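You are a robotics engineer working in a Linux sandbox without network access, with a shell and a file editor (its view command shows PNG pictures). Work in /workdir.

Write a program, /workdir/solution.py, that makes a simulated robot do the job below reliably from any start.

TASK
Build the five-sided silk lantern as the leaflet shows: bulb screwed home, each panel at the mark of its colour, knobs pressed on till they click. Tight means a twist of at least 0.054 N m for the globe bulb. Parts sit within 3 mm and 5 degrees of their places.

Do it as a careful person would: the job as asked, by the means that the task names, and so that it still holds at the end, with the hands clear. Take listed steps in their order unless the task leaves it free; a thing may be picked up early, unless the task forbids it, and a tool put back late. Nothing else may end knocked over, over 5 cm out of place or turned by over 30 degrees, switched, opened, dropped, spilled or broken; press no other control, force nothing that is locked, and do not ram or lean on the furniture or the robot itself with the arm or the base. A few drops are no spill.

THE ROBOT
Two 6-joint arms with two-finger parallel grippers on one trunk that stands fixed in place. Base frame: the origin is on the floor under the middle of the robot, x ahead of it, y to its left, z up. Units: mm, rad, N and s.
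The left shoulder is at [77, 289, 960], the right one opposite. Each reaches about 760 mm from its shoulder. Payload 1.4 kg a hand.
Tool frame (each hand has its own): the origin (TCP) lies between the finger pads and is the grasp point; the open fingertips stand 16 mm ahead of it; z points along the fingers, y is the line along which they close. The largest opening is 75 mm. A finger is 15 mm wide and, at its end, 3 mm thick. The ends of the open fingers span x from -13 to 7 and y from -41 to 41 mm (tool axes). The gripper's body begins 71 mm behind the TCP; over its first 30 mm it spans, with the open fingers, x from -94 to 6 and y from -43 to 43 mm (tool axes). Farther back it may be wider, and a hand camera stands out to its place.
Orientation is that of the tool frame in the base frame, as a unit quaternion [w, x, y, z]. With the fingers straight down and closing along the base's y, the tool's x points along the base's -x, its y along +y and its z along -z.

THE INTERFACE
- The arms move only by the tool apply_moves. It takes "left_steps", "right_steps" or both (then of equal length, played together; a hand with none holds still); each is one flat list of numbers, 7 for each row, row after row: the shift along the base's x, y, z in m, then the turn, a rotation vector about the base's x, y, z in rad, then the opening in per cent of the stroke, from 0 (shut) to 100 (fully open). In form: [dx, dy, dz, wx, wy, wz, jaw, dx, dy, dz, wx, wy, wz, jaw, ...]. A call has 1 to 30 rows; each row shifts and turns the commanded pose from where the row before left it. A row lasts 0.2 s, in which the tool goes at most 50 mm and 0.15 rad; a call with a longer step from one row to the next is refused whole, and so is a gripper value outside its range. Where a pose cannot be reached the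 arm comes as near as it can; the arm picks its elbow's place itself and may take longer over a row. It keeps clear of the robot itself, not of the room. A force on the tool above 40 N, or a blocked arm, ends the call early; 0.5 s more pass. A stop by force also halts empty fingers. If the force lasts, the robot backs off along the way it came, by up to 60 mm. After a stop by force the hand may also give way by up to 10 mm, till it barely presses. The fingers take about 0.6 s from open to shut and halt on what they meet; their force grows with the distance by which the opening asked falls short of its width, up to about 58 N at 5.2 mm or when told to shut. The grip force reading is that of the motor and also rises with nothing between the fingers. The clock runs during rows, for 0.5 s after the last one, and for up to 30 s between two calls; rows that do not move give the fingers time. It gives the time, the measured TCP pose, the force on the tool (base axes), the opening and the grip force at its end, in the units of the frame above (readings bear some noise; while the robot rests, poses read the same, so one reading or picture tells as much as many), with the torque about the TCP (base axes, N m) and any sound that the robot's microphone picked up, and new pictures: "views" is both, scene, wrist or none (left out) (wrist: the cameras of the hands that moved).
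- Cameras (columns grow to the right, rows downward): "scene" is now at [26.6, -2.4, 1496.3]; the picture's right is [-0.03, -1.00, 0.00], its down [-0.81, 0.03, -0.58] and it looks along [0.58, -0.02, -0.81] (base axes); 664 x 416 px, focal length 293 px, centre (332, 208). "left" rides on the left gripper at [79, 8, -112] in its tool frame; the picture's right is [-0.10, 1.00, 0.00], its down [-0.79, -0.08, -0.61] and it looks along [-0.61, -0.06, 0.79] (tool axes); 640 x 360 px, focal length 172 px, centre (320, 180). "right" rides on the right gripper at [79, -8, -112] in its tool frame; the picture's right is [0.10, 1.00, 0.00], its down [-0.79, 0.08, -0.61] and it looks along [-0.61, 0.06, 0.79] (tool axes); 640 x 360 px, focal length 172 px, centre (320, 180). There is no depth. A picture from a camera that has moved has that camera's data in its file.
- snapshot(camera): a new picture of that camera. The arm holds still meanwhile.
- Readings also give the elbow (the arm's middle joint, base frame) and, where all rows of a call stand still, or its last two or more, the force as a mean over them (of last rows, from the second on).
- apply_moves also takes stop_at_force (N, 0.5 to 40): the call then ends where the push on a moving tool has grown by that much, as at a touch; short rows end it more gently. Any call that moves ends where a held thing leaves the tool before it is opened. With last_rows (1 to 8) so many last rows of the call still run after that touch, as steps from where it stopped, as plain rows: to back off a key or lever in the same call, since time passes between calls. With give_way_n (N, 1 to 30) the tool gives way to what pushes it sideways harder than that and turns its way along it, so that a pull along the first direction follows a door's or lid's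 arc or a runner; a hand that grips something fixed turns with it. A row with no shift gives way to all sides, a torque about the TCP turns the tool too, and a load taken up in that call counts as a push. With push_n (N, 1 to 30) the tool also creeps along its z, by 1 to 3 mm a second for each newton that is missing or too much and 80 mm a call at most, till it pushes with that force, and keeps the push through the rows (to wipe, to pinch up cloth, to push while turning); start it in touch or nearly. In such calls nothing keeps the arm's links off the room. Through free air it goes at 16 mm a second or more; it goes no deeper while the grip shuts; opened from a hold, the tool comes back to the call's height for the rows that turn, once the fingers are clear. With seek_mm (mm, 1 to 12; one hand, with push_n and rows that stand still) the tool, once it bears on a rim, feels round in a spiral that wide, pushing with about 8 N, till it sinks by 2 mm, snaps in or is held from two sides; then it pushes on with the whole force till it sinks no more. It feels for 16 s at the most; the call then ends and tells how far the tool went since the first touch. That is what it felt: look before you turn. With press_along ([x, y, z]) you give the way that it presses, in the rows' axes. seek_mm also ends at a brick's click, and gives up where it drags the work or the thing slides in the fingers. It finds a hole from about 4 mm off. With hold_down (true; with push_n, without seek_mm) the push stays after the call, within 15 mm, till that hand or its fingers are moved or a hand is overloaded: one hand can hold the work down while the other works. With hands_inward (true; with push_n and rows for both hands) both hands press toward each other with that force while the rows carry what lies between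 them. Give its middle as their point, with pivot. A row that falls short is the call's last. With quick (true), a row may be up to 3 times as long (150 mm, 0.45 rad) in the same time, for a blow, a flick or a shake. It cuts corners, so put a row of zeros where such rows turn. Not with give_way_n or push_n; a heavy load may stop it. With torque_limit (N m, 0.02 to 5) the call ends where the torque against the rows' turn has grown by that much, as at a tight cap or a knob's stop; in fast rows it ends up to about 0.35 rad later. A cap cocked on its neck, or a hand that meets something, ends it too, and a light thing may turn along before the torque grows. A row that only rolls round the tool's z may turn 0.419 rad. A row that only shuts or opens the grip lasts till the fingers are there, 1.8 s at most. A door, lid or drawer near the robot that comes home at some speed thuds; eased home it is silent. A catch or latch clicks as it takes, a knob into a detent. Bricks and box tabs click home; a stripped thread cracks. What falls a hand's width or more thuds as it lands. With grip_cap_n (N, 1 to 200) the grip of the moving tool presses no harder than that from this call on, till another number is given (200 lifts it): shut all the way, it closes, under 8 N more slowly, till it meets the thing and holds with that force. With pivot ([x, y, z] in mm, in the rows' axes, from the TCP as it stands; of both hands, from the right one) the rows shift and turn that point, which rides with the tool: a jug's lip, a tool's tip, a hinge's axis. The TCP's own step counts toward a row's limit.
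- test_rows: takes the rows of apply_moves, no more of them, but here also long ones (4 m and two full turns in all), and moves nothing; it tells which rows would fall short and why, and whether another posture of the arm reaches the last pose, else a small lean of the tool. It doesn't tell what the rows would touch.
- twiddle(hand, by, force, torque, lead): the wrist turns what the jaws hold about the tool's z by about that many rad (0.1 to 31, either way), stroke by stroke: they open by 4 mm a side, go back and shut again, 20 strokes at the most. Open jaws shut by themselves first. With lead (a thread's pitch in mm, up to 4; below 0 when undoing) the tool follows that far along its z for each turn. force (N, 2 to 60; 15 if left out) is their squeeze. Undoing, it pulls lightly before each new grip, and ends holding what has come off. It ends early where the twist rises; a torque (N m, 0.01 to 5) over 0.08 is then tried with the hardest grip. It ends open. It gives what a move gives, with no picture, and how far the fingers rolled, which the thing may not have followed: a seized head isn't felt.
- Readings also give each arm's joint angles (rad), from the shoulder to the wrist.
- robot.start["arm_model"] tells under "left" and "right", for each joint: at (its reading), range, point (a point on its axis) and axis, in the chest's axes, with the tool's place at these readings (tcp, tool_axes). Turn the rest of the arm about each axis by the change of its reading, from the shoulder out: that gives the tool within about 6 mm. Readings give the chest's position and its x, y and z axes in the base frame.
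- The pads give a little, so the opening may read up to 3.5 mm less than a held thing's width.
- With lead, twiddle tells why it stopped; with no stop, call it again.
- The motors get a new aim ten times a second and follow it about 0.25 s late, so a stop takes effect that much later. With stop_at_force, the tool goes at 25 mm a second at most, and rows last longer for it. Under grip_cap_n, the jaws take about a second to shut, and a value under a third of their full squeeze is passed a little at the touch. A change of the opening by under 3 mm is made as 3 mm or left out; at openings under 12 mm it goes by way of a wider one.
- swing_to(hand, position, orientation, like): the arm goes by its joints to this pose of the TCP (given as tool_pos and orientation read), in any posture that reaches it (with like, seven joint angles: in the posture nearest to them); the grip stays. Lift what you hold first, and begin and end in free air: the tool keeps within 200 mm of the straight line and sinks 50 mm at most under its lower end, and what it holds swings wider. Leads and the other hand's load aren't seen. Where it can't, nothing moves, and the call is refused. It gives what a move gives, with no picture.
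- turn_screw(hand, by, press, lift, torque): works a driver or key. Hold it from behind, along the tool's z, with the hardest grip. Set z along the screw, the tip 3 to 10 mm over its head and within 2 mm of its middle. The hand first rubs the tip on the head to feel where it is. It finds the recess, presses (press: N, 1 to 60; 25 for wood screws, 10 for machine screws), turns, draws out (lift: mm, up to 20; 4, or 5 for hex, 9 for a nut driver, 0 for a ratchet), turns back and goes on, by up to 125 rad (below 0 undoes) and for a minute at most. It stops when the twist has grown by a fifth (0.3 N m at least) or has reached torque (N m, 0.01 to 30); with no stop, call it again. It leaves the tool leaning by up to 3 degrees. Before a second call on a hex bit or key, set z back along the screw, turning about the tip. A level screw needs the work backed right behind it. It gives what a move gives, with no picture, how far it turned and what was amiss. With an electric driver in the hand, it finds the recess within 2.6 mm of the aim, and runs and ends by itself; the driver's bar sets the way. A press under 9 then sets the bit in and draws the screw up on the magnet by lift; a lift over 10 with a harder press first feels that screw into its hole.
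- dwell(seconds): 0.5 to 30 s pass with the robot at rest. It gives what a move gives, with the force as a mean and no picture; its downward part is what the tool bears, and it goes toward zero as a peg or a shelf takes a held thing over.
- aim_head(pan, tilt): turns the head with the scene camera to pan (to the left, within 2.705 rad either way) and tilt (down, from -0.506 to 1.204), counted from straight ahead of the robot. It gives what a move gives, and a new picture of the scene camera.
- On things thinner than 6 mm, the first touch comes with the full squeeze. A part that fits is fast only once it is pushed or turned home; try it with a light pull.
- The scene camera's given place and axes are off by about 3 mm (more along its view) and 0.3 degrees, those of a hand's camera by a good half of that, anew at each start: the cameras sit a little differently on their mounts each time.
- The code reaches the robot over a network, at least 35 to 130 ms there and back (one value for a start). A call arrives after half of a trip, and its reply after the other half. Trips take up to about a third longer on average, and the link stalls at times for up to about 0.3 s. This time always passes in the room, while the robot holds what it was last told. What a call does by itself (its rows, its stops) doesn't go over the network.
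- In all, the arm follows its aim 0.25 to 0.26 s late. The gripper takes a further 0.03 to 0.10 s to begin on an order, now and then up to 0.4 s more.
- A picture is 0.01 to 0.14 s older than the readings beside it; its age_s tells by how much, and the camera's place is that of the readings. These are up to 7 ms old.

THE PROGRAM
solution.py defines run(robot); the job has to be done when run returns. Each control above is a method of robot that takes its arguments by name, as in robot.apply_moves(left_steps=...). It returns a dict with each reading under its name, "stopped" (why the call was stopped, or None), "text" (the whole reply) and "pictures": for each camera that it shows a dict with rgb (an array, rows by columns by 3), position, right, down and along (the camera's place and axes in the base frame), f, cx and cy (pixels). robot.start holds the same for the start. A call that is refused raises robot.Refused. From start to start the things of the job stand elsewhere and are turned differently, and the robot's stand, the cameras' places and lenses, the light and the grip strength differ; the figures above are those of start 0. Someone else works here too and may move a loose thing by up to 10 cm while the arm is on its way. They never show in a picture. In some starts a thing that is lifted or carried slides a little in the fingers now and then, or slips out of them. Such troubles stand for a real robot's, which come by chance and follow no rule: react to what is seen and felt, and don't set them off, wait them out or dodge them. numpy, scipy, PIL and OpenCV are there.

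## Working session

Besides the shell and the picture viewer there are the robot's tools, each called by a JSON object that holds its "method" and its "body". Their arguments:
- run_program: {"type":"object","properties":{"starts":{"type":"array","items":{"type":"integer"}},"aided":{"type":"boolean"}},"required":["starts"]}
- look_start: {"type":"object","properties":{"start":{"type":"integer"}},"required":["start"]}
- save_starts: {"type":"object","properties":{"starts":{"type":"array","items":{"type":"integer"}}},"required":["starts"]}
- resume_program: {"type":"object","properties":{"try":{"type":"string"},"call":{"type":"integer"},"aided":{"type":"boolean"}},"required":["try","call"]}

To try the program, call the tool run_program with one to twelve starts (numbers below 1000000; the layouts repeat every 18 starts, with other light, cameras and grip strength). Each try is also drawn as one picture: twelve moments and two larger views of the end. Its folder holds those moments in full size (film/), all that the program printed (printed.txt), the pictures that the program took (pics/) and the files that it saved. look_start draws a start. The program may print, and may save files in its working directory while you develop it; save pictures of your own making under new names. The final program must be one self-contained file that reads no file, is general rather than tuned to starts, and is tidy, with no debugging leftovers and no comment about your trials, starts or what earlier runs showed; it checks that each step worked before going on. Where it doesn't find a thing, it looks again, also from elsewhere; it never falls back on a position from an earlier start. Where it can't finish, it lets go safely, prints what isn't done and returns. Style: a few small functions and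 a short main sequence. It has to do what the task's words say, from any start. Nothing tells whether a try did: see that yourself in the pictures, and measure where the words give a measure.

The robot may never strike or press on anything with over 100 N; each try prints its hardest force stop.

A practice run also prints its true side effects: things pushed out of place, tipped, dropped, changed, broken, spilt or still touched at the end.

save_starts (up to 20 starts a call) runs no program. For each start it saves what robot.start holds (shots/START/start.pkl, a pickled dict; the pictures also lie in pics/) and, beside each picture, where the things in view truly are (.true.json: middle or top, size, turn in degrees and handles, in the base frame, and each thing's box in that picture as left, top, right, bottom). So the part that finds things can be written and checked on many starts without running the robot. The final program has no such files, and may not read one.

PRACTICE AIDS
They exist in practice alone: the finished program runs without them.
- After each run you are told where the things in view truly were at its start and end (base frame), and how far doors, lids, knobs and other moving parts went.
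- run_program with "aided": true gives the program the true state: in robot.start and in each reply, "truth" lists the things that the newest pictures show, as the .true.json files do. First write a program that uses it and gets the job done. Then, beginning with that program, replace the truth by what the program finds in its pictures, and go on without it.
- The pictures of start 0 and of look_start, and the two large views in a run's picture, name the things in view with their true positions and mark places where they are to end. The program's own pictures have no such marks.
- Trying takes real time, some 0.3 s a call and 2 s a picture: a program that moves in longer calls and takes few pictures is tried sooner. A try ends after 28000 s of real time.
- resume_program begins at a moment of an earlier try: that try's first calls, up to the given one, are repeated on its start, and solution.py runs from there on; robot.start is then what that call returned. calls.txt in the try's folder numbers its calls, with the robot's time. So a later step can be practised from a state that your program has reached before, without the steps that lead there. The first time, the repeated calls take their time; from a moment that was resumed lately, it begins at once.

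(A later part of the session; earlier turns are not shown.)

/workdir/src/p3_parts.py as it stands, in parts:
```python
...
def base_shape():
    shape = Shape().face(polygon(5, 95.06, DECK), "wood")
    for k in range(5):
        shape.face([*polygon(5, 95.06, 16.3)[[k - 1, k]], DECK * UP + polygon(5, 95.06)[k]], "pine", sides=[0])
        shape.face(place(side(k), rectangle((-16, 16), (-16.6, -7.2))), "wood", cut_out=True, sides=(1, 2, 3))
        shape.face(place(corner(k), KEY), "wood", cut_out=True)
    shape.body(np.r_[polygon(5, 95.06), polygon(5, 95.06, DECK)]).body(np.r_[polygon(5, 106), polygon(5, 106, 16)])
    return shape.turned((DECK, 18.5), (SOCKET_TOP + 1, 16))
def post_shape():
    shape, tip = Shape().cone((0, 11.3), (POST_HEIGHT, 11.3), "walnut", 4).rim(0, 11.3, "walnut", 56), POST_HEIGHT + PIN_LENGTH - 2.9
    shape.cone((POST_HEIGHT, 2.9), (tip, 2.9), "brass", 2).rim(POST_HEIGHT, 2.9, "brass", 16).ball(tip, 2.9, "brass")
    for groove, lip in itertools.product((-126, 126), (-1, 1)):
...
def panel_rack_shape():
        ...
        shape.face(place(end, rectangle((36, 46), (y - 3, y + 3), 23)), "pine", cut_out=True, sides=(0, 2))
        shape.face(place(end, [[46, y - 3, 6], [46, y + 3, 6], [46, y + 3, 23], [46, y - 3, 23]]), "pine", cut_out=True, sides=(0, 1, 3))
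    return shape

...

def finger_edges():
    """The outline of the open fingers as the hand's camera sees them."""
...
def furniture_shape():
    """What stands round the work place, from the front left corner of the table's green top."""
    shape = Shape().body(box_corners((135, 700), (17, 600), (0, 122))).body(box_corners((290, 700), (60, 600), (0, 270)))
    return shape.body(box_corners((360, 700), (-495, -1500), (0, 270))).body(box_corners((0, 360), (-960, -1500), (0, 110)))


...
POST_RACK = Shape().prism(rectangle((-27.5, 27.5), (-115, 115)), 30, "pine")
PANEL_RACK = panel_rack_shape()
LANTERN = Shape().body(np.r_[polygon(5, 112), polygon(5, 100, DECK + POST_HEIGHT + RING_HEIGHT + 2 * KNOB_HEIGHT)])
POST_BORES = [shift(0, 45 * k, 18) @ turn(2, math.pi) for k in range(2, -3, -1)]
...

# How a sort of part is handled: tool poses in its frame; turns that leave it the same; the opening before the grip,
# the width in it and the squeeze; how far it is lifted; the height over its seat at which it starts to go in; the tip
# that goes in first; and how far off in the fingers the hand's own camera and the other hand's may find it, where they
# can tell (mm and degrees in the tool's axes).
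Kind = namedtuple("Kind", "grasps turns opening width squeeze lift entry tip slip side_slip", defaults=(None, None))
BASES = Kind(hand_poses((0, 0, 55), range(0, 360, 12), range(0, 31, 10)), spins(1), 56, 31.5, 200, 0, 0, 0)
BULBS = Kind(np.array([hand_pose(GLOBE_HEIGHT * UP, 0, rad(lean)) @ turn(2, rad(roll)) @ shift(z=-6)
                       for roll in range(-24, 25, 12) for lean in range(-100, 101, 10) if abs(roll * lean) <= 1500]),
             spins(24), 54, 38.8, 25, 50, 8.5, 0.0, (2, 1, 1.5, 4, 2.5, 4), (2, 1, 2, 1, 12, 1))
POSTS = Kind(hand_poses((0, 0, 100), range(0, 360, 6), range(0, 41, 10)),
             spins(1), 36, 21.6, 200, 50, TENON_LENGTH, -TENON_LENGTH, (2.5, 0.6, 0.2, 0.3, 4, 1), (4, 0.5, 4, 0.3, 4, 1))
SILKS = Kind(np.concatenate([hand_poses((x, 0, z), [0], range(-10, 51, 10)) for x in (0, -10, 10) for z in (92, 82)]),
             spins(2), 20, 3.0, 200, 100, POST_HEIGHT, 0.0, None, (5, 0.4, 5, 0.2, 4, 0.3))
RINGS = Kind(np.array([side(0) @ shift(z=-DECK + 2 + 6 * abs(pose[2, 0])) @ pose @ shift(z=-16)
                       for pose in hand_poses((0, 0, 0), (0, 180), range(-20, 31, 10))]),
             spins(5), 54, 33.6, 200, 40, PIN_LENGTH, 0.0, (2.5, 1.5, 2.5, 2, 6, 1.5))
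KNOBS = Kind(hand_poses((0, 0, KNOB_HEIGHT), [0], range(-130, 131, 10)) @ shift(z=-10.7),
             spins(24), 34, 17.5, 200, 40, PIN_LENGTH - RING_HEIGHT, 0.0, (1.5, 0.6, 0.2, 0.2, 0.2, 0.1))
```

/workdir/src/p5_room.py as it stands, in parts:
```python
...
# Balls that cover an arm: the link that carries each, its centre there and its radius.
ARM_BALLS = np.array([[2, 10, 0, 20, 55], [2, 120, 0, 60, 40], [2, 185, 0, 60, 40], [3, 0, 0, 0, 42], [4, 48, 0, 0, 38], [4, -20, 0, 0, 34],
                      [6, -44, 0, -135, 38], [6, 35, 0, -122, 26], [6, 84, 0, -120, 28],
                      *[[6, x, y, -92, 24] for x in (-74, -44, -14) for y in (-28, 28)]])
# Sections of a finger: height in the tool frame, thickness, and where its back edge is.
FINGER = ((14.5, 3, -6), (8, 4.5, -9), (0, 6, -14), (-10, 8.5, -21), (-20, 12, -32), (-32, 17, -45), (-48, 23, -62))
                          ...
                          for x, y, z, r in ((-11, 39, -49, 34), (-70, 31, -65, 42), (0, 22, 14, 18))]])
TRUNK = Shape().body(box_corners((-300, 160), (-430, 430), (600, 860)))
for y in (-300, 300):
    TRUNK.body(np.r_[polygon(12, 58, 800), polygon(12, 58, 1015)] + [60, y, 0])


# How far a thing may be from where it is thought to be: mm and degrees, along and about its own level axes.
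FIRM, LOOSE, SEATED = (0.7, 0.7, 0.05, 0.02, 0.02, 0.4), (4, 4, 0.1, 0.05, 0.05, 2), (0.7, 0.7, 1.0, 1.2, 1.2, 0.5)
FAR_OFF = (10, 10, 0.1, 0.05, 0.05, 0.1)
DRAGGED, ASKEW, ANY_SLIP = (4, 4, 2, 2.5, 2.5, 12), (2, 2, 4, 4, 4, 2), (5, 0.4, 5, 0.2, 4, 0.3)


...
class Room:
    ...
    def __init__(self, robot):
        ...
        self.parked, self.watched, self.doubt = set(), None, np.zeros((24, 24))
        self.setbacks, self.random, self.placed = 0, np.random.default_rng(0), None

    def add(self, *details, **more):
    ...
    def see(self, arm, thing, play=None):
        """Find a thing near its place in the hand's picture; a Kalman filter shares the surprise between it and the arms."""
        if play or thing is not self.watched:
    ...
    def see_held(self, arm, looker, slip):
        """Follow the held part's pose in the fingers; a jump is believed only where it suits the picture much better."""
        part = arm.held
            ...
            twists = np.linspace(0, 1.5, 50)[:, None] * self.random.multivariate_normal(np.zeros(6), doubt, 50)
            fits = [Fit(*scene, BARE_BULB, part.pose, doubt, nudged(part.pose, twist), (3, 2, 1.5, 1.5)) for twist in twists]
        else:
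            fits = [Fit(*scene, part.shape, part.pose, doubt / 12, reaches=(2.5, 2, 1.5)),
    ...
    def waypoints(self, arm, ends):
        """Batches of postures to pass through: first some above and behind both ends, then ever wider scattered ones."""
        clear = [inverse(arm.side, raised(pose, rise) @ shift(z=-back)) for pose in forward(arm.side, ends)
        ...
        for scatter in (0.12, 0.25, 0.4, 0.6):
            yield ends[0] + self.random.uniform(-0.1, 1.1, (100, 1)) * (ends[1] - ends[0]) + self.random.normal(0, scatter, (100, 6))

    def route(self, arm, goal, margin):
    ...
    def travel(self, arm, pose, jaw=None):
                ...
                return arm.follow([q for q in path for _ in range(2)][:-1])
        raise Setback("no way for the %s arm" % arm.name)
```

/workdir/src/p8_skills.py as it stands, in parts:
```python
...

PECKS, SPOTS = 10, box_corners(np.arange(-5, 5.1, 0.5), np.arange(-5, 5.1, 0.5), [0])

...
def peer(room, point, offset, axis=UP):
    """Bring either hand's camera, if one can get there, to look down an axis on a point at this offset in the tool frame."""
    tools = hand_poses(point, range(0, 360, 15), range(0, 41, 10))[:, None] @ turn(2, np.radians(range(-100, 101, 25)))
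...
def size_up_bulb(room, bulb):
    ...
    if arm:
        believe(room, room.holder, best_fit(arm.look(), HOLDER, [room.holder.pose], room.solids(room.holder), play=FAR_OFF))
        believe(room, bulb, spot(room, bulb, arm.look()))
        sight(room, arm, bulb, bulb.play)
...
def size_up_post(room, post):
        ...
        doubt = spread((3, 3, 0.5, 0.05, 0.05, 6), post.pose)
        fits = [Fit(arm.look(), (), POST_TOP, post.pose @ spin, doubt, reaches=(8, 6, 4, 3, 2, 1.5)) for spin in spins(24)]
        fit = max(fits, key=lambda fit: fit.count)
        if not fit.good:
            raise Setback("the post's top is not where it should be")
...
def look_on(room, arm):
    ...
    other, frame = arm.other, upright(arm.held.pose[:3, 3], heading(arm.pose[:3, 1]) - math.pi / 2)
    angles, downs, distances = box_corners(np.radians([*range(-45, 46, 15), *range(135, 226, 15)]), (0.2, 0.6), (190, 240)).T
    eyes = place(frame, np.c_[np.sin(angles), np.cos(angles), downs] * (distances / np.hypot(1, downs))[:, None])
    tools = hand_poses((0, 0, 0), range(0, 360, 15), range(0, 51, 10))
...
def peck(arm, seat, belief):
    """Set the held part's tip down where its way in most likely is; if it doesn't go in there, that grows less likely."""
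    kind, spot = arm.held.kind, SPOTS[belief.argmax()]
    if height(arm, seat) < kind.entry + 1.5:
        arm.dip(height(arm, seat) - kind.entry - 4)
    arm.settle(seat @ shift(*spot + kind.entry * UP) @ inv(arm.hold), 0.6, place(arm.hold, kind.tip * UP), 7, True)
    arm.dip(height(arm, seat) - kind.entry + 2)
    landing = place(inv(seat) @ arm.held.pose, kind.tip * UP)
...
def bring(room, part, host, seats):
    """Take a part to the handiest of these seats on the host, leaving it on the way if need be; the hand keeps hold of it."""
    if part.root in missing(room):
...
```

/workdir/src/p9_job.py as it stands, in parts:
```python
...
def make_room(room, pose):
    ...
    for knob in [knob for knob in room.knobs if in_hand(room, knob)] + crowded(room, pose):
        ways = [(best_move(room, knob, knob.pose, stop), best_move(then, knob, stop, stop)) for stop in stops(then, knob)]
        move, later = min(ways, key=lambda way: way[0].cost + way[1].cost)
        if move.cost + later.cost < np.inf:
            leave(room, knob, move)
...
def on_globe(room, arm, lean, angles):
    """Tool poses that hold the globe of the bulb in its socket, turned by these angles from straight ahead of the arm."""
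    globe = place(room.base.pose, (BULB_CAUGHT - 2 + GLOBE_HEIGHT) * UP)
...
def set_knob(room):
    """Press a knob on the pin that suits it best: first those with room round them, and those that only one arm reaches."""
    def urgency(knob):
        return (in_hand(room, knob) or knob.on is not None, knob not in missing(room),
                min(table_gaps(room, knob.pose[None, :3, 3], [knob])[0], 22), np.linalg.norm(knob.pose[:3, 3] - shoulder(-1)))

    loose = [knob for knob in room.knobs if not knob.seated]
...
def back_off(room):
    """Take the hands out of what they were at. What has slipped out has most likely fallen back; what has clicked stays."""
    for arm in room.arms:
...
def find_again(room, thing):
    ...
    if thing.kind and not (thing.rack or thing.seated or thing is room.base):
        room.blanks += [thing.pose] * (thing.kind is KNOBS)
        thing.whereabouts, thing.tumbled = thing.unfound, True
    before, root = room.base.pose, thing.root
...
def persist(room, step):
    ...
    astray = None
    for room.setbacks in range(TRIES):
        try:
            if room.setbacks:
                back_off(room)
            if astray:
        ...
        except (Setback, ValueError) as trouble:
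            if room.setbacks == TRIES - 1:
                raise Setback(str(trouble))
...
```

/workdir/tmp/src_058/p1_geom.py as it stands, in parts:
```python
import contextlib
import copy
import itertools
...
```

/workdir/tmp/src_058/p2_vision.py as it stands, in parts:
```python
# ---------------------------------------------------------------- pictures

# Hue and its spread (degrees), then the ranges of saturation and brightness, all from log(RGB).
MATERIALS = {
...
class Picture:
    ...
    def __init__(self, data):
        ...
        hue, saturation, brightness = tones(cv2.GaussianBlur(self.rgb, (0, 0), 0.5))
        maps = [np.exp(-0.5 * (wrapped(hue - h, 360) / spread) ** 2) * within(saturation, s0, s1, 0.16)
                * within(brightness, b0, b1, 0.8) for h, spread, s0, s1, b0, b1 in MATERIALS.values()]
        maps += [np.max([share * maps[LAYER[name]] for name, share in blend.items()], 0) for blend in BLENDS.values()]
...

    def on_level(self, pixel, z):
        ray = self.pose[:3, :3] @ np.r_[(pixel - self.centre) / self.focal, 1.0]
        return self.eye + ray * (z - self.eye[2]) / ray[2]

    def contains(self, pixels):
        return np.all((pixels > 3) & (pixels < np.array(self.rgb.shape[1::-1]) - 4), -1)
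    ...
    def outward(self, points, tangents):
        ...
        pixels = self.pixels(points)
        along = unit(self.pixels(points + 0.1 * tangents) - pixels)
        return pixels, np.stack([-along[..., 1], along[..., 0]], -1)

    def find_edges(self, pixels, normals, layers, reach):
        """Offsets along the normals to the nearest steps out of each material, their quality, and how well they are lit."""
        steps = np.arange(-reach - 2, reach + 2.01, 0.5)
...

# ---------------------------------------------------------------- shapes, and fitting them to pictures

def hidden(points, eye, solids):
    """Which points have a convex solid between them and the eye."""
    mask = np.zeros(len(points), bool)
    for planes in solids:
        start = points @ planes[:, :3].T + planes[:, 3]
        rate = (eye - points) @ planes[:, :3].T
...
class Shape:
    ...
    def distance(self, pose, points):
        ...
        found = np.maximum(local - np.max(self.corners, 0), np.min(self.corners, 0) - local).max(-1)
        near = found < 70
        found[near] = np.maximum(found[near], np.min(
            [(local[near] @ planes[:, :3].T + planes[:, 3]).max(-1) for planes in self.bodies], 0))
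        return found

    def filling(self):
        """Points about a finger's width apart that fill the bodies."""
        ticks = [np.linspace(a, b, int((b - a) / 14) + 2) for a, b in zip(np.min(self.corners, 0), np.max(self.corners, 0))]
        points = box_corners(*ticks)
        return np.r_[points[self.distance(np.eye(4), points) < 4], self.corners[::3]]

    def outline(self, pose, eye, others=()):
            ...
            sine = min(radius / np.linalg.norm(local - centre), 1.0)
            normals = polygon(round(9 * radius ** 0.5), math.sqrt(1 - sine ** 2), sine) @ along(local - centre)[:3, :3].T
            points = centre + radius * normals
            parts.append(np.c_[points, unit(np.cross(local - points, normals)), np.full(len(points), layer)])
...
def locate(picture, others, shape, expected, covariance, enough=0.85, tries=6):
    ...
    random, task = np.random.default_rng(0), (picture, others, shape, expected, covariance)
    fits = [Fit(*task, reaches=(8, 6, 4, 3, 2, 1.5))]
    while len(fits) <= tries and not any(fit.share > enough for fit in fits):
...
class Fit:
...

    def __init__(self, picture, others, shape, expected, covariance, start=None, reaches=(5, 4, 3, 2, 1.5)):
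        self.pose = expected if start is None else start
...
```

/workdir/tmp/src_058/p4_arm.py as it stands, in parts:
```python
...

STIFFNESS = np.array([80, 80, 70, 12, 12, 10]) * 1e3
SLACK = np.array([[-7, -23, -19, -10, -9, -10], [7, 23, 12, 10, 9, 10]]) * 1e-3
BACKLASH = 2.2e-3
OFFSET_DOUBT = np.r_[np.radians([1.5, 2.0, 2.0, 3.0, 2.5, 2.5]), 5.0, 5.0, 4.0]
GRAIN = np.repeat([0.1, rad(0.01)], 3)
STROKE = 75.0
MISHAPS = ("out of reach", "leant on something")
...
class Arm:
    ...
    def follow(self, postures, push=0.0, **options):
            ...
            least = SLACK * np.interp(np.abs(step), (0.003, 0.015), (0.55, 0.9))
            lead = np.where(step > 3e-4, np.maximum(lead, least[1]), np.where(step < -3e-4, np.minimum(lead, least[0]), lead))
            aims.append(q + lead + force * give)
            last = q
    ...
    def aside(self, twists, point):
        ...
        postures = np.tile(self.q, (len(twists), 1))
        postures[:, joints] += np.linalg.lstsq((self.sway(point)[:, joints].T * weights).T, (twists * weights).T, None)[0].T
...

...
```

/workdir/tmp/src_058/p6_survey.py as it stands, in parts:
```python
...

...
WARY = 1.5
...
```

```bash
cd /workdir/dev; cp -r ../src ../tmp/src_pretidy; cat > t.py <<'E'
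from ed import sub
# p1
sub('p1','import contextlib\n','''"""Build the five-sided silk lantern: base, bulb, posts, panels, crown ring and knobs, in the leaflet's order.

Each part is found by fitting the edges of its model to a picture. The arms are soft and their readings are off, so a
hand looks at what it takes and at where it sets it, and feels its way in. A step that fails raises a Setback; the
hands then back off, look again and repeat the step. Lengths are in mm and poses are 4x4 matrices in the base frame.
"""
import contextlib
''')
# p2
sub('p2','''"""Offsets along the normals to the nearest steps out of each material, their quality, and how well they are lit."""''',
 '''"""Offsets along the normals to the nearest steps out of each material, their quality and their lighting."""''')
sub('p2','''        ticks = [np.linspace(a, b, int((b - a) / 14) + 2) for a, b in zip(np.min(self.corners, 0), np.max(self.corners, 0))]
        points = box_corners(*ticks)
''','''        spans = zip(np.min(self.corners, 0), np.max(self.corners, 0))
        points = box_corners(*[np.linspace(a, b, int((b - a) / 14) + 2) for a, b in spans])
''')
sub('p2','''            normals = polygon(round(9 * radius ** 0.5), math.sqrt(1 - sine ** 2), sine) @ along(local - centre)[:3, :3].T
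''','''            normals = place(along(local - centre), polygon(round(9 * radius ** 0.5), math.sqrt(1 - sine ** 2), sine))
''')
sub('p2','''        near = found < 70
        found[near] = np.maximum(found[near], np.min(
            [(local[near] @ planes[:, :3].T + planes[:, 3]).max(-1) for planes in self.bodies], 0))
''','''        close = found < 70
        found[close] = np.maximum(found[close], np.min(
            [(local[close] @ planes[:, :3].T + planes[:, 3]).max(-1) for planes in self.bodies], 0))
''')
sub('p2','''        maps = [np.exp(-0.5 * (wrapped(hue - h, 360) / spread) ** 2) * within(saturation, s0, s1, 0.16)
                * within(brightness, b0, b1, 0.8) for h, spread, s0, s1, b0, b1 in MATERIALS.values()]''',
'''        maps = [np.exp(-0.5 * (wrapped(hue - h, 360) / width) ** 2) * within(saturation, s0, s1, 0.16)
                * within(brightness, b0, b1, 0.8) for h, width, s0, s1, b0, b1 in MATERIALS.values()]''')
sub('p2','''        along = unit(self.pixels(points + 0.1 * tangents) - pixels)
        return pixels, np.stack([-along[..., 1], along[..., 0]], -1)''','''        course = unit(self.pixels(points + 0.1 * tangents) - pixels)
        return pixels, np.stack([-course[..., 1], course[..., 0]], -1)''')
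sub('p2','''    def on_level(self, pixel, z):
        ray = self.pose[:3, :3] @ np.r_[(pixel - self.centre) / self.focal, 1.0]
        return self.eye + ray * (z - self.eye[2]) / ray[2]

''','')
sub('p2','''# ---------------------------------------------------------------- pictures

# Hue''','''# ---------------------------------------------------------------- pictures

# Hue''')
# p3
sub('p3','''    shape, tip = Shape().cone((0, 11.3), (POST_HEIGHT, 11.3), "walnut", 4).rim(0, 11.3, "walnut", 56), POST_HEIGHT + PIN_LENGTH - 2.9
''','''    tip = POST_HEIGHT + PIN_LENGTH - 2.9
    shape = Shape().cone((0, 11.3), (POST_HEIGHT, 11.3), "walnut", 4).rim(0, 11.3, "walnut", 56)
''')
sub('p3','''        shape.face(place(end, [[46, y - 3, 6], [46, y + 3, 6], [46, y + 3, 23], [46, y - 3, 23]]), "pine", cut_out=True, sides=(0, 1, 3))
''','''        mouth = [[46, y - 3, 6], [46, y + 3, 6], [46, y + 3, 23], [46, y - 3, 23]]
        shape.face(place(end, mouth), "pine", cut_out=True, sides=(0, 1, 3))
''')
sub('p3','''    shape = Shape().body(box_corners((135, 700), (17, 600), (0, 122))).body(box_corners((290, 700), (60, 600), (0, 270)))
    return shape.body(box_corners((360, 700), (-495, -1500), (0, 270))).body(box_corners((0, 360), (-960, -1500), (0, 110)))
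''','''    shape = Shape()
    for xs, ys, height in (((135, 700), (17, 600), 122), ((290, 700), (60, 600), 270),
                           ((360, 700), (-495, -1500), 270), ((0, 360), (-960, -1500), 110)):
        shape.body(box_corners(xs, ys, (0, height)))
    return shape
''')
s=open('../src/p3_parts.py').read(); i=s.index('# How a sort of part is handled')
s=s[:i]+'''# How a sort of part is handled:
#   grasps, turns             tool poses in its frame, and the turns that leave it the same
#   opening, width, squeeze   the opening before the grip, the opening in it, and the cap on its force
#   lift, entry, tip          how far it is lifted, at what height over its seat it starts to go in, and with what tip
#   slip, side_slip           how far off in the fingers the hand's own camera and the other hand's may find it, where
#                             they can tell (mm and degrees in the tool's axes)
Kind = namedtuple("Kind", "grasps turns opening width squeeze lift entry tip slip side_slip",
                  defaults=(200, 0, 0, 0.0, None, None))
BASES = Kind(hand_poses((0, 0, 55), range(0, 360, 12), range(0, 31, 10)), spins(1), opening=56, width=31.5)
BULBS = Kind(np.array([hand_pose(GLOBE_HEIGHT * UP, 0, rad(lean)) @ turn(2, rad(roll)) @ shift(z=-6)
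                       for roll in range(-24, 25, 12) for lean in range(-100, 101, 10) if abs(roll * lean) <= 1500]),
             spins(24), opening=54, width=38.8, squeeze=25, lift=50, entry=8.5,
             slip=(2, 1, 1.5, 4, 2.5, 4), side_slip=(2, 1, 2, 1, 12, 1))
POSTS = Kind(hand_poses((0, 0, 100), range(0, 360, 6), range(0, 41, 10)),
             spins(1), opening=36, width=21.6, lift=50, entry=TENON_LENGTH, tip=-TENON_LENGTH,
             slip=(2.5, 0.6, 0.2, 0.3, 4, 1), side_slip=(4, 0.5, 4, 0.3, 4, 1))
SILKS = Kind(np.concatenate([hand_poses((x, 0, z), [0], range(-10, 51, 10)) for x in (0, -10, 10) for z in (92, 82)]),
             spins(2), opening=20, width=3.0, lift=100, entry=POST_HEIGHT, side_slip=(5, 0.4, 5, 0.2, 4, 0.3))
RINGS = Kind(np.array([side(0) @ shift(z=-DECK + 2 + 6 * abs(pose[2, 0])) @ pose @ shift(z=-16)
                       for pose in hand_poses((0, 0, 0), (0, 180), range(-20, 31, 10))]),
             spins(5), opening=54, width=33.6, lift=40, entry=PIN_LENGTH, slip=(2.5, 1.5, 2.5, 2, 6, 1.5))
KNOBS = Kind(hand_poses((0, 0, KNOB_HEIGHT), [0], range(-130, 131, 10)) @ shift(z=-10.7),
             spins(24), opening=34, width=17.5, lift=40, entry=PIN_LENGTH - RING_HEIGHT,
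             slip=(1.5, 0.6, 0.2, 0.2, 0.2, 0.1))


'''
open('../src/p3_parts.py','w').write(s)
# p4
sub('p4','''STIFFNESS = np.array([80, 80, 70, 12, 12, 10]) * 1e3
SLACK = np.array([[-7, -23, -19, -10, -9, -10], [7, 23, 12, 10, 9, 10]]) * 1e-3
BACKLASH = 2.2e-3
OFFSET_DOUBT = np.r_[np.radians([1.5, 2.0, 2.0, 3.0, 2.5, 2.5]), 5.0, 5.0, 4.0]
GRAIN = np.repeat([0.1, rad(0.01)], 3)
''','''# For each joint: its stiffness (N mm/rad), and how far friction makes it trail its aim either way (rad).
STIFFNESS = np.array([80, 80, 70, 12, 12, 10]) * 1e3
SLACK = np.array([[-7, -23, -19, -10, -9, -10], [7, 23, 12, 10, 9, 10]]) * 1e-3
BACKLASH = 2.2e-3
# How far the six joints and the place of the whole arm may be off their readings.
OFFSET_DOUBT = np.r_[np.radians([1.5, 2.0, 2.0, 3.0, 2.5, 2.5]), 5.0, 5.0, 4.0]
GRAIN = np.repeat([0.1, rad(0.01)], 3)
''')
sub('p4','''            lead = np.where(step > 3e-4, np.maximum(lead, least[1]), np.where(step < -3e-4, np.minimum(lead, least[0]), lead))
''','''            lead = np.clip(lead, np.where(step > 3e-4, least[1], -np.inf), np.where(step < -3e-4, least[0], np.inf))
''')
sub('p4','''        postures[:, joints] += np.linalg.lstsq((self.sway(point)[:, joints].T * weights).T, (twists * weights).T, None)[0].T
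''','''        rates = self.sway(point)[:, joints] * weights[:, None]
        postures[:, joints] += np.linalg.lstsq(rates, (twists * weights).T, None)[0].T
''')
sub('p4','''"""Repeat small sideways corrections until a point that rides with the tool is over its goal, or would dip onto it."""''',
 '''"""Correct sideways until a point that rides with the tool is over its goal, or would dip onto it."""''')
sub('p4','''        loops = np.c_[radius * np.sin(22 * phase), radius * np.sin(17 * phase + 1), np.zeros((28, 3)), yaw * np.sin(13 * phase)]
''','''        loops = np.sin(np.outer(phase, [22, 17, 0, 0, 0, 13]) + [0, 1, 0, 0, 0, 0]) * [radius, radius, 0, 0, 0, yaw]
''')
sub('p4','''        fit = locate(picture, (), finger_edges(), self.pose, spread((1.5, 1.5, 1.5, 0.12, 0.12, 0.12), picture.pose, self.pose), 0.7)
''','''        doubt = spread((1.5, 1.5, 1.5, 0.12, 0.12, 0.12), picture.pose, self.pose)
        fit = locate(picture, (), finger_edges(), self.pose, doubt, 0.7)
''')
# p5
sub('p5','''ARM_BALLS = np.array([[2, 10, 0, 20, 55], [2, 120, 0, 60, 40], [2, 185, 0, 60, 40], [3, 0, 0, 0, 42], [4, 48, 0, 0, 38], [4, -20, 0, 0, 34],
                      [6, -44, 0, -135, 38], [6, 35, 0, -122, 26], [6, 84, 0, -120, 28],
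''','''ARM_BALLS = np.array([[2, 10, 0, 20, 55], [2, 120, 0, 60, 40], [2, 185, 0, 60, 40],
                      [3, 0, 0, 0, 42], [4, 48, 0, 0, 38], [4, -20, 0, 0, 34],
                      [6, -44, 0, -135, 38], [6, 35, 0, -122, 26], [6, 84, 0, -120, 28],
''')
sub('p5','''TRUNK = Shape().body(box_corners((-300, 160), (-430, 430), (600, 860)))
for y in (-300, 300):
    TRUNK.body(np.r_[polygon(12, 58, 800), polygon(12, 58, 1015)] + [60, y, 0])


# How far''','''
# How far''')
sub('p3','''def finger_edges():''','''def trunk_shape():
    shape = Shape().body(box_corners((-300, 160), (-430, 430), (600, 860)))
    for y in (-300, 300):
        shape.body(np.r_[polygon(12, 58, 800), polygon(12, 58, 1015)] + [60, y, 0])
    return shape


def finger_edges():''')
sub('p3','PANEL_RACK = panel_rack_shape()\n','PANEL_RACK, TRUNK = panel_rack_shape(), trunk_shape()\n')
sub('p5','''FIRM, LOOSE, SEATED = (0.7, 0.7, 0.05, 0.02, 0.02, 0.4), (4, 4, 0.1, 0.05, 0.05, 2), (0.7, 0.7, 1.0, 1.2, 1.2, 0.5)
FAR_OFF = (10, 10, 0.1, 0.05, 0.05, 0.1)
DRAGGED, ASKEW, ANY_SLIP = (4, 4, 2, 2.5, 2.5, 12), (2, 2, 4, 4, 4, 2), (5, 0.4, 5, 0.2, 4, 0.3)
''','''FIRM = (0.7, 0.7, 0.05, 0.02, 0.02, 0.4)
LOOSE = (4, 4, 0.1, 0.05, 0.05, 2)
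FAR_OFF = (10, 10, 0.1, 0.05, 0.05, 0.1)
DRAGGED = (4, 4, 2, 2.5, 2.5, 12)
SEATED = (0.7, 0.7, 1.0, 1.2, 1.2, 0.5)
ASKEW = (2, 2, 4, 4, 4, 2)
ANY_SLIP = (5, 0.4, 5, 0.2, 4, 0.3)
''')
sub('p5','''"""Find a thing near its place in the hand's picture; a Kalman filter shares the surprise between it and the arms."""''',
 '''"""Find a thing near its place in the hand's picture; a Kalman filter shares the surprise with the arms."""''')
sub('p5','''"""Follow the held part's pose in the fingers; a jump is believed only where it suits the picture much better."""''',
 '''"""Follow the held part's pose in the fingers; a jump is believed only if it suits the picture better."""''')
sub('p5','''            fits = [Fit(*scene, BARE_BULB, part.pose, doubt, nudged(part.pose, twist), (3, 2, 1.5, 1.5)) for twist in twists]
''','''            guesses = [nudged(part.pose, twist) for twist in twists]
            fits = [Fit(*scene, BARE_BULB, part.pose, doubt, guess, (3, 2, 1.5, 1.5)) for guess in guesses]
''')
sub('p5','''"""Batches of postures to pass through: first some above and behind both ends, then ever wider scattered ones."""''',
 '''"""Batches of postures to pass through: first above and behind both ends, then scattered ever wider."""''')
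sub('p5','''            yield ends[0] + self.random.uniform(-0.1, 1.1, (100, 1)) * (ends[1] - ends[0]) + self.random.normal(0, scatter, (100, 6))
''','''            between = ends[0] + self.random.uniform(-0.1, 1.1, (100, 1)) * (ends[1] - ends[0])
            yield between + self.random.normal(0, scatter, (100, 6))
''')
sub('p5','''        self.setbacks, self.random, self.placed = 0, np.random.default_rng(0), None
''','''        self.setbacks, self.random = 0, np.random.default_rng(0)
        self.table = self.marks = self.placed = None
        self.base = self.ring = self.bulb = self.holder = self.panels = self.posts = self.knobs = None
''')
sub('p5','''        raise Setback("no way for the %s arm" % arm.name)

''','''        raise Setback("no way for the %s arm" % arm.name)


''')
# p6
sub('p6','''AWAY = upright((5000, 0, TABLE))
CLEAR = {"base": 0.25, "ring": 0.35, "panel rack": 0.05, "post rack": 0.12, "post": 0.2, "bulb": 0.25, "holder": 0.12,
         "knob": 0.27}
WARY = 1.5
''','''AWAY = upright((5000, 0, TABLE))
# How clearly each thing has to show to count as found, and the factor on that for "beyond doubt".
CLEAR = {"base": 0.25, "ring": 0.35, "panel rack": 0.05, "post rack": 0.12, "post": 0.2, "bulb": 0.25, "holder": 0.12,
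         "knob": 0.27}
WARY = 1.5
''')
sub('p6','''    room.panels = [room.add("panel", PANELS["silk"], AWAY @ slot, (0.5, 1, 0.3, 3, 0.2, 1), SILKS, rack) for slot in PANEL_SLOTS]
''','''    room.panels = [room.add("panel", PANELS["silk"], AWAY @ slot, (0.5, 1, 0.3, 3, 0.2, 1), SILKS, rack)
                   for slot in PANEL_SLOTS]
''')
sub('p6','''    room.table = locate(picture, TRUNK.solids(np.eye(4), 5), TABLE_TOP, leaflet @ shift(-342, 25), spread((12, 15, 0.1, 0.05, 0.05, 2))).pose
''','''    doubt = spread((12, 15, 0.1, 0.05, 0.05, 2))
    room.table = locate(picture, TRUNK.solids(np.eye(4), 5), TABLE_TOP, leaflet @ shift(-342, 25), doubt).pose
''')
sub('p6','''    gaps = [thing.shape.distance(thing.pose, points + 8 * UP) for thing in room.things + room.furniture if thing not in but]
''','''    gaps = [thing.shape.distance(thing.pose, points + 8 * UP)
            for thing in room.things + room.furniture if thing not in but]
''')
# p7
sub('p7','''STAND_OFF, CLOSE, HOVER, DETOUR = 55.0, 38.0, 28.0, 2.5
''','''# Where a hand halts on its way to a grasp or a seat (mm), and the cost of setting a part down on the way.
STAND_OFF, CLOSE, HOVER = 55.0, 38.0, 28.0
DETOUR = 2.5
''')
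sub('p7','''"""The least awkward way to take a part from its pose to one of the ends in one grasp, or in the one it is held in."""''',
 '''"""The least awkward way to take a part to one of the ends in one grasp, or in the one that it is held in."""''')
sub('p7','''        moves.append(Move(costs[k], arm, grasps[k], start @ kind.turns[picks[:, k].argmin()], ends[puts[:, k].argmin()]))
''','''        turned = start @ kind.turns[picks[:, k].argmin()]
        moves.append(Move(costs[k], arm, grasps[k], turned, ends[puts[:, k].argmin()]))
''')
sub('p7','''    return [at for at in seats if not any(thing.seated and near(thing.pose, host.pose @ at, 6, 360) for thing in room.things)]
''','''    seated = [thing for thing in room.things if thing.seated]
    return [at for at in seats if not any(near(thing.pose, host.pose @ at, 6, 360) for thing in seated)]
''')
sub('p7','''    for poses, opening, most in ((raised(tools, lift), kind.width, np.inf), (tools, kind.opening, np.inf),
                                 (tools, kind.width, np.inf), (tools @ shift(z=-STAND_OFF), kind.opening, np.inf),
                                 (raised(tools, lift + 20), kind.width, 3.0)):
        fair = np.isfinite(costs)
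        costs[fair] += np.minimum(room.cost(arm, poses[fair], opening, but=[part, *yielding]), most) / 4
''','''    for stage, opening, most in ((raised(tools, lift), kind.width, np.inf), (tools, kind.opening, np.inf),
                                 (tools, kind.width, np.inf), (tools @ shift(z=-STAND_OFF), kind.opening, np.inf),
                                 (raised(tools, lift + 20), kind.width, 3.0)):
        fair = np.isfinite(costs)
        costs[fair] += np.minimum(room.cost(arm, stage[fair], opening, but=[part, *yielding]), most) / 4
''')
sub('p7','''right, left = (np.linalg.norm(points[:, :2] - shoulder(side)[:2], axis=1) for side in (-1, 1))''','''right, left = (np.linalg.norm(points[:, :2] - shoulder(sign)[:2], axis=1) for sign in (-1, 1))''')
# p8
sub('p8','''PECKS, SPOTS = 10, box''','''# How often a part is set down on its seat in search of the way in, and the spots round the aim where that may be.
PECKS, SPOTS = 10, box''')
sub('p8','''"""Bring either hand's camera, if one can get there, to look down an axis on a point at this offset in the tool frame."""''',
 '''"""Bring a hand's camera, if one can get there, to look down an axis on a point at this offset from the tool."""''')
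sub('p8','''        believe(room, room.holder, best_fit(arm.look(), HOLDER, [room.holder.pose], room.solids(room.holder), play=FAR_OFF))
''','''        holder = room.holder
        believe(room, holder, best_fit(arm.look(), HOLDER, [holder.pose], room.solids(holder), play=FAR_OFF))
''')
sub('p8','''        fits = [Fit(arm.look(), (), POST_TOP, post.pose @ spin, doubt, reaches=(8, 6, 4, 3, 2, 1.5)) for spin in spins(24)]
        fit = max(fits, key=lambda fit: fit.count)
''','''        fits = [Fit(arm.look(), (), POST_TOP, post.pose @ spin, doubt, reaches=WIDE_REACHES) for spin in spins(24)]
        fit = max(fits, key=lambda fit: fit.count - 2 * np.linalg.norm(twist_to(post.pose, fit.pose)[3:]))
''')
sub('p2','fits = [Fit(*task, reaches=(8, 6, 4, 3, 2, 1.5))]','fits = [Fit(*task, reaches=WIDE_REACHES)]')
sub('p2','''# ---------------------------------------------------------------- shapes, and fitting them to pictures

''','''# ---------------------------------------------------------------- shapes, and fitting them to pictures

# How far from its expected place an edge is sought in each round of a fit, in pixels.
REACHES, WIDE_REACHES = (5, 4, 3, 2, 1.5), (8, 6, 4, 3, 2, 1.5)


''')
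sub('p2','start=None, reaches=(5, 4, 3, 2, 1.5)):','start=None, reaches=REACHES):')
sub('p8','''    angles, downs, distances = box_corners(np.radians([*range(-45, 46, 15), *range(135, 226, 15)]), (0.2, 0.6), (190, 240)).T
''','''    bearings = np.radians([*range(-45, 46, 15), *range(135, 226, 15)])
    angles, downs, distances = box_corners(bearings, (0.2, 0.6), (190, 240)).T
''')
sub('p8','''"""Set the held part's tip down where its way in most likely is; if it doesn't go in there, that grows less likely."""''',
 '''"""Set the held part's tip down where its way in most likely is; a spot that bears it grows less likely."""''')
sub('p8','''"""Take a part to the handiest of these seats on the host, leaving it on the way if need be; the hand keeps hold of it."""''',
 '''"""Take a part to the handiest of these seats on the host, by way of stops if need be, and keep hold of it."""''')
sub('p8','''    kind, spot = arm.held.kind, SPOTS[belief.argmax()]''','''    kind, likeliest = arm.held.kind, SPOTS[belief.argmax()]''')
sub('p8','''    arm.settle(seat @ shift(*spot + kind.entry * UP) @ inv(arm.hold), 0.6, place(arm.hold, kind.tip * UP), 7, True)
''','''    goal = seat @ shift(*likeliest + kind.entry * UP) @ inv(arm.hold)
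    arm.settle(goal, 0.6, place(arm.hold, kind.tip * UP), tries=7, by_dip=True)
''')
# p9
sub('p9','''        ways = [(best_move(room, knob, knob.pose, stop), best_move(then, knob, stop, stop)) for stop in stops(then, knob)]
''','''        ways = [(best_move(room, knob, knob.pose, stop), best_move(then, knob, stop, stop))
                for stop in stops(then, knob)]
''')
sub('p9','''"""Tool poses that hold the globe of the bulb in its socket, turned by these angles from straight ahead of the arm."""''',
 '''"""Tool poses that hold the globe of the bulb in its socket, turned by these angles from the arm's direction."""''')
sub('p9','''"""Press a knob on the pin that suits it best: first those with room round them, and those that only one arm reaches."""''',
 '''"""Press a knob on the pin that suits it best: first those with room round them, and those far to the left."""''')
sub('p9','''        return (in_hand(room, knob) or knob.on is not None, knob not in missing(room),
                min(table_gaps(room, knob.pose[None, :3, 3], [knob])[0], 22), np.linalg.norm(knob.pose[:3, 3] - shoulder(-1)))
''','''        under_way, found = in_hand(room, knob) or knob.on is not None, knob not in missing(room)
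        gap = table_gaps(room, knob.pose[None, :3, 3], [knob])[0]
        return under_way, found, min(gap, 22), np.linalg.norm(knob.pose[:3, 3] - shoulder(-1))
''')
sub('p9','''"""Take the hands out of what they were at. What has slipped out has most likely fallen back; what has clicked stays."""''',
 '''"""Take the hands out of their work. What has slipped out has most likely fallen back; what has clicked stays."""''')
sub('p9','''        room.blanks += [thing.pose] * (thing.kind is KNOBS)
''','''        if thing.kind is KNOBS:
            room.blanks.append(thing.pose)
''')
sub('p9','''    for room.setbacks in range(TRIES):
        try:
            if room.setbacks:
''','''    for setbacks in range(TRIES):
        room.setbacks = setbacks
        try:
            if setbacks:
''')
sub('p9','''            if room.setbacks == TRIES - 1:''','''            if setbacks == TRIES - 1:''')
E
python t.py; cd ..; grep -n '.\{121,\}' src/p*.py | cut -c5-; cat src/p*.py > tmp/all.py; python - <<'E'
import ast,re
src=open('/workdir/tmp/all.py').read(); t=ast.parse(src)
names=[n.name for n in ast.walk(t) if isinstance(n,(ast.FunctionDef,ast.ClassDef))]
for n in t.body:
    if isinstance(n,ast.Assign):
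        names+=[x.id for tg in n.targets for x in ast.walk(tg) if isinstance(x,ast.Name)]
for n in set(names):
    if len(re.findall(r'\b'+n+r'\b',src))<2: print('unused',n)
for m in re.finditer(r'\n{4,}|[^\n]\n\n?(def|class) ',src): 
    print('spacing',src[:m.start()].count('\n')+1)
print(len(src.split('\n')))
E
```

```text
unused run
spacing 1054
1961
```

```bash
cd /workdir; sed -n 1050,1058p tmp/all.py; cd dev; ./mk.sh e20; python smoke.py 30 2>&1 | tail -3; timeout 550 bash dryall.sh 2>&1 | tail -30
```

```text
            path = self.route(arm, goal, margin)
            if path is not None:
                self.parked.discard(arm.name)
                return arm.follow([q for q in path for _ in range(2)][:-1])
        raise Setback("no way for the %s arm" % arm.name)



# ---------------------------------------------------------------- finding the parts
smoke ok 34
0. screw:r0/80 po:r1.1(30>30)...... bl:r1.6(40>40)...... kn:l1.2(30>30). kn:r1.1(20>20) [3,2s] calls 282 30s
1.. screw:r0/80............ kn:r1.3(20>20)... calls 259 27s
2. screw:r0/80............... kn:l1.7(30>30) [3,3s] calls 253 33s
3. screw:r0/80.... [3,2s]....... kn:l1.3(20>20).. kn:r1.2(20>20). calls 250 31s
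4... screw:r10/80...... ye:r1.0(30>30) bl:r2.2(50>50)........ kn:l1.2(30>30) calls 294 64s
5 bu:l1.1(30>29). screw:r0/80................ calls 262 55s
6. screw:r0/80............. kn:r1.2(20>20). kn:r1.2(20>20) calls 249 29s
7. screw:r0/80................ calls 259 27s
8.. screw:r0/80............... kn:r2.0(30>30) FAIL16 calls 269 51s
9. screw:r0/80 po:r1.7(30>30)............... calls 262 28s
10. screw:r0/80................ calls 258 31s
11.. screw:r0/80 po:r2.6(0>0).............. kn:r1.0(10>10) calls 280 30s
12. screw:r0/80...... pu:r1.4(30>30)..... kn:l1.2(20>20). kn:l1.2(20>20) kn:l1.3(20>20) [3,6s] calls 249 39s
13. screw:r0/80..... [3,2s]...... kn:l1.3(20>20). kn:r1.2(20>20).. calls 249 29s
14. screw:r0/80................ calls 260 28s
15 bu:l1.2(11>60) screw:r0/80.............. kn:r1.4(20>20) kn:r1.3(20>20) calls 258 29s
16. screw:r0/80 po:r1.9(0>0)............ kn:l1.2(30>30).. calls 268 29s
17.. screw:r10/80...... ye:l1.6(50>50)........ kn:l1.0(20>20) [2,2s] kn:r1.2(30>30) calls 305 56s
```

```bash
cd /workdir; python - <<'E'
s=open('src/p5_room.py').read().rstrip('\n')+'\n\n\n'; 
import re
print(repr(open('src/p6_survey.py').read()[:30]))
open('src/p5_room.py','w').write(s)
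p=open('src/p6_survey.py').read().lstrip('\n'); open('src/p6_survey.py','w').write(p)
E
cat dev/dry.py; grep "^8" tmp/d1.txt
```

```text
'# ----------------------------'
# dry.py S..: whole job on an ideal kinematic robot, vision stubbed; checks logic and planning
from a33 import *
import util,traceback
class Dry:
    Refused=KeyError
    def __init__(s,room,start):
        s.room,s.start,s.n,s.turns=room,start,0,0; s.q={}; s.cmd={}; s.op={'left':75.,'right':75.}; s.worst=(99,'')
        for a in room.arms: s.q[a.name]=a.q.copy(); s.cmd[a.name]=forward(a.side,a.q)
    def reply(s,**more):
        s.n+=1; r=dict(stopped=None,text='',heard='snap' if any(a.held and a.held.name=='knob' and a.push>5 for a in s.room.arms) else None,pictures=s.start['pictures'])
        for a in s.room.arms:
            q=s.q[a.name]; r.update({a.name+'_joint angles':np.insert(q,2,0),a.name+'_tool_pos':forward(a.side,q)[:3,3],a.name+'_opening':s.op[a.name],a.name+'_wrist_force':[0,0,0],a.name+'_wrist_torque':[0,0,.2*(s.turns>4)]})
        return r
    def apply_moves(s,**k):
        for a in s.room.arms:
            for row in np.reshape(k.get(a.name+'_steps',[]),(-1,7)):
                s.cmd[a.name]=nudged(s.cmd[a.name],row[:6]*[1e3,1e3,1e3,1,1,1]); aim=inverse(a.side,s.cmd[a.name])
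                s.q[a.name]=np.clip(s.q[a.name],aim-.8*SLACK[1],aim-.8*SLACK[0]); s.op[a.name]=row[6]*.75
                if row[6]==0:
                    t=min((t for t in s.room.things if t.kind),key=lambda t:t.shape.distance(t.pose,(a.pose@shift(z=8))[None,:3,3])[0]) if not a.held else a.held
                    s.op[a.name]=t.kind.width
        if k.get('grip_cap_n')==8: s.turns+=1
        return s.reply()
    def swing_to(s,hand,like,**k):
        a=getattr(s.room,hand); s.q[hand]=np.delete(like,2); s.cmd[hand]=forward(a.side,s.q[hand]); return s.reply()
    def snapshot(s,**k): return s.reply()
    def aim_head(s,**k): return s.reply()
def desc(m):
    l=lambda P: '%d'%round(math.degrees(math.acos(np.clip(-(P@m.grasp)[2,2],-1,1))))
    return '%s%.1f(%s>%s)'%(m.arm.name[0],m.cost,l(m.start),l(m.end))
def held(s,arm,*a): arm.hold_doubt=np.eye(6); return True
util.feel_table=lambda a: None; util.spot=lambda room,t,p: Find(1,t.pose); Arm.bear=lambda s,p: setattr(s,'clicked',s.clicked or p>5); Arm.calibrate=lambda s: None; Room.see=lambda *a,**k: namedtuple("F","good share")(True,1); Room.see_held=held
util.enter=lambda room,arm,host,at,h: (arm.glide(host.pose@at@inv(arm.hold),6),arm.settle(host.pose@at@inv(arm.hold),.5))
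_take=util.take; OUT=[]
def take(room,part,m): OUT.append(part.name[:2]+':'+desc(m)); _take(room,part,m)
util.take=take
_r=Room.route
def route(s,arm,goal,margin):
    t=time.time(); r=_r(s,arm,goal,margin)
    if r is None: OUT.append('FAIL%d'%margin)
    elif time.time()-t>1.5 or len(r)>3: OUT.append('[%d,%.0fs]'%(len(r),time.time()-t))
    return r
Room.route=route
_sp=util.screwing_plan
def sp(room): r=_sp(room); OUT.append('screw:%s%d/%d'%(r[0].name[0],*r[1:])); return r
util.screwing_plan=sp
if __name__=='__main__':
  for s in map(int,sys.argv[1:]):
    t=time.time(); room=saved_room(s); marks=room.marks; names=[p.name.split()[0] for p in room.panels]; d=Dry(room,room.robot.start); room.robot=room.left.robot=room.right.robot=d; room.parked=set(); OUT.clear()
    for p in room.panels: p.play=(0.5,1,0.3,3,0.2,1)
    ans=[marks,names]; util.matched=lambda v: ans.pop(0)
    for f in sum(JOB.values(),[])[1:]+[stand_down]:
        try: f(room)
        except Setback as e: OUT.append('!!%s %s'%(e,[f.name for f in traceback.extract_tb(e.__traceback__)][1:])); break
    print(s,*OUT,'calls',d.n,'%ds'%(time.time()-t),flush=True)
8 bu:l0.1(10>9) bu:l0.6(31>40) screw:r0/80 po:r0.2(10>10) po:r0.3(10>10) po:r0.1(10>10) po:r0.2(10>10) po:r0.1(10>10) ye:r0.4(10>10) bl:r0.4(20>20) gr:r0.3(10>10) re:r0.3(10>10) pu:r0.9(30>30) ri:r0.2(10>10) kn:l0.8(10>10) kn:r0.7(10>10) kn:r0.5(0>0) kn:r0.8(10>10) kn:r2.0(30>30) FAIL16 calls 269 51s
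```

```bash
cd /workdir/dev; ./mk.sh e20; python smoke.py 30 2>&1 | tail -1; rm -rf ../tmp/src_059; cp -r ../src ../tmp/src_059
```

```text
smoke ok 34
```

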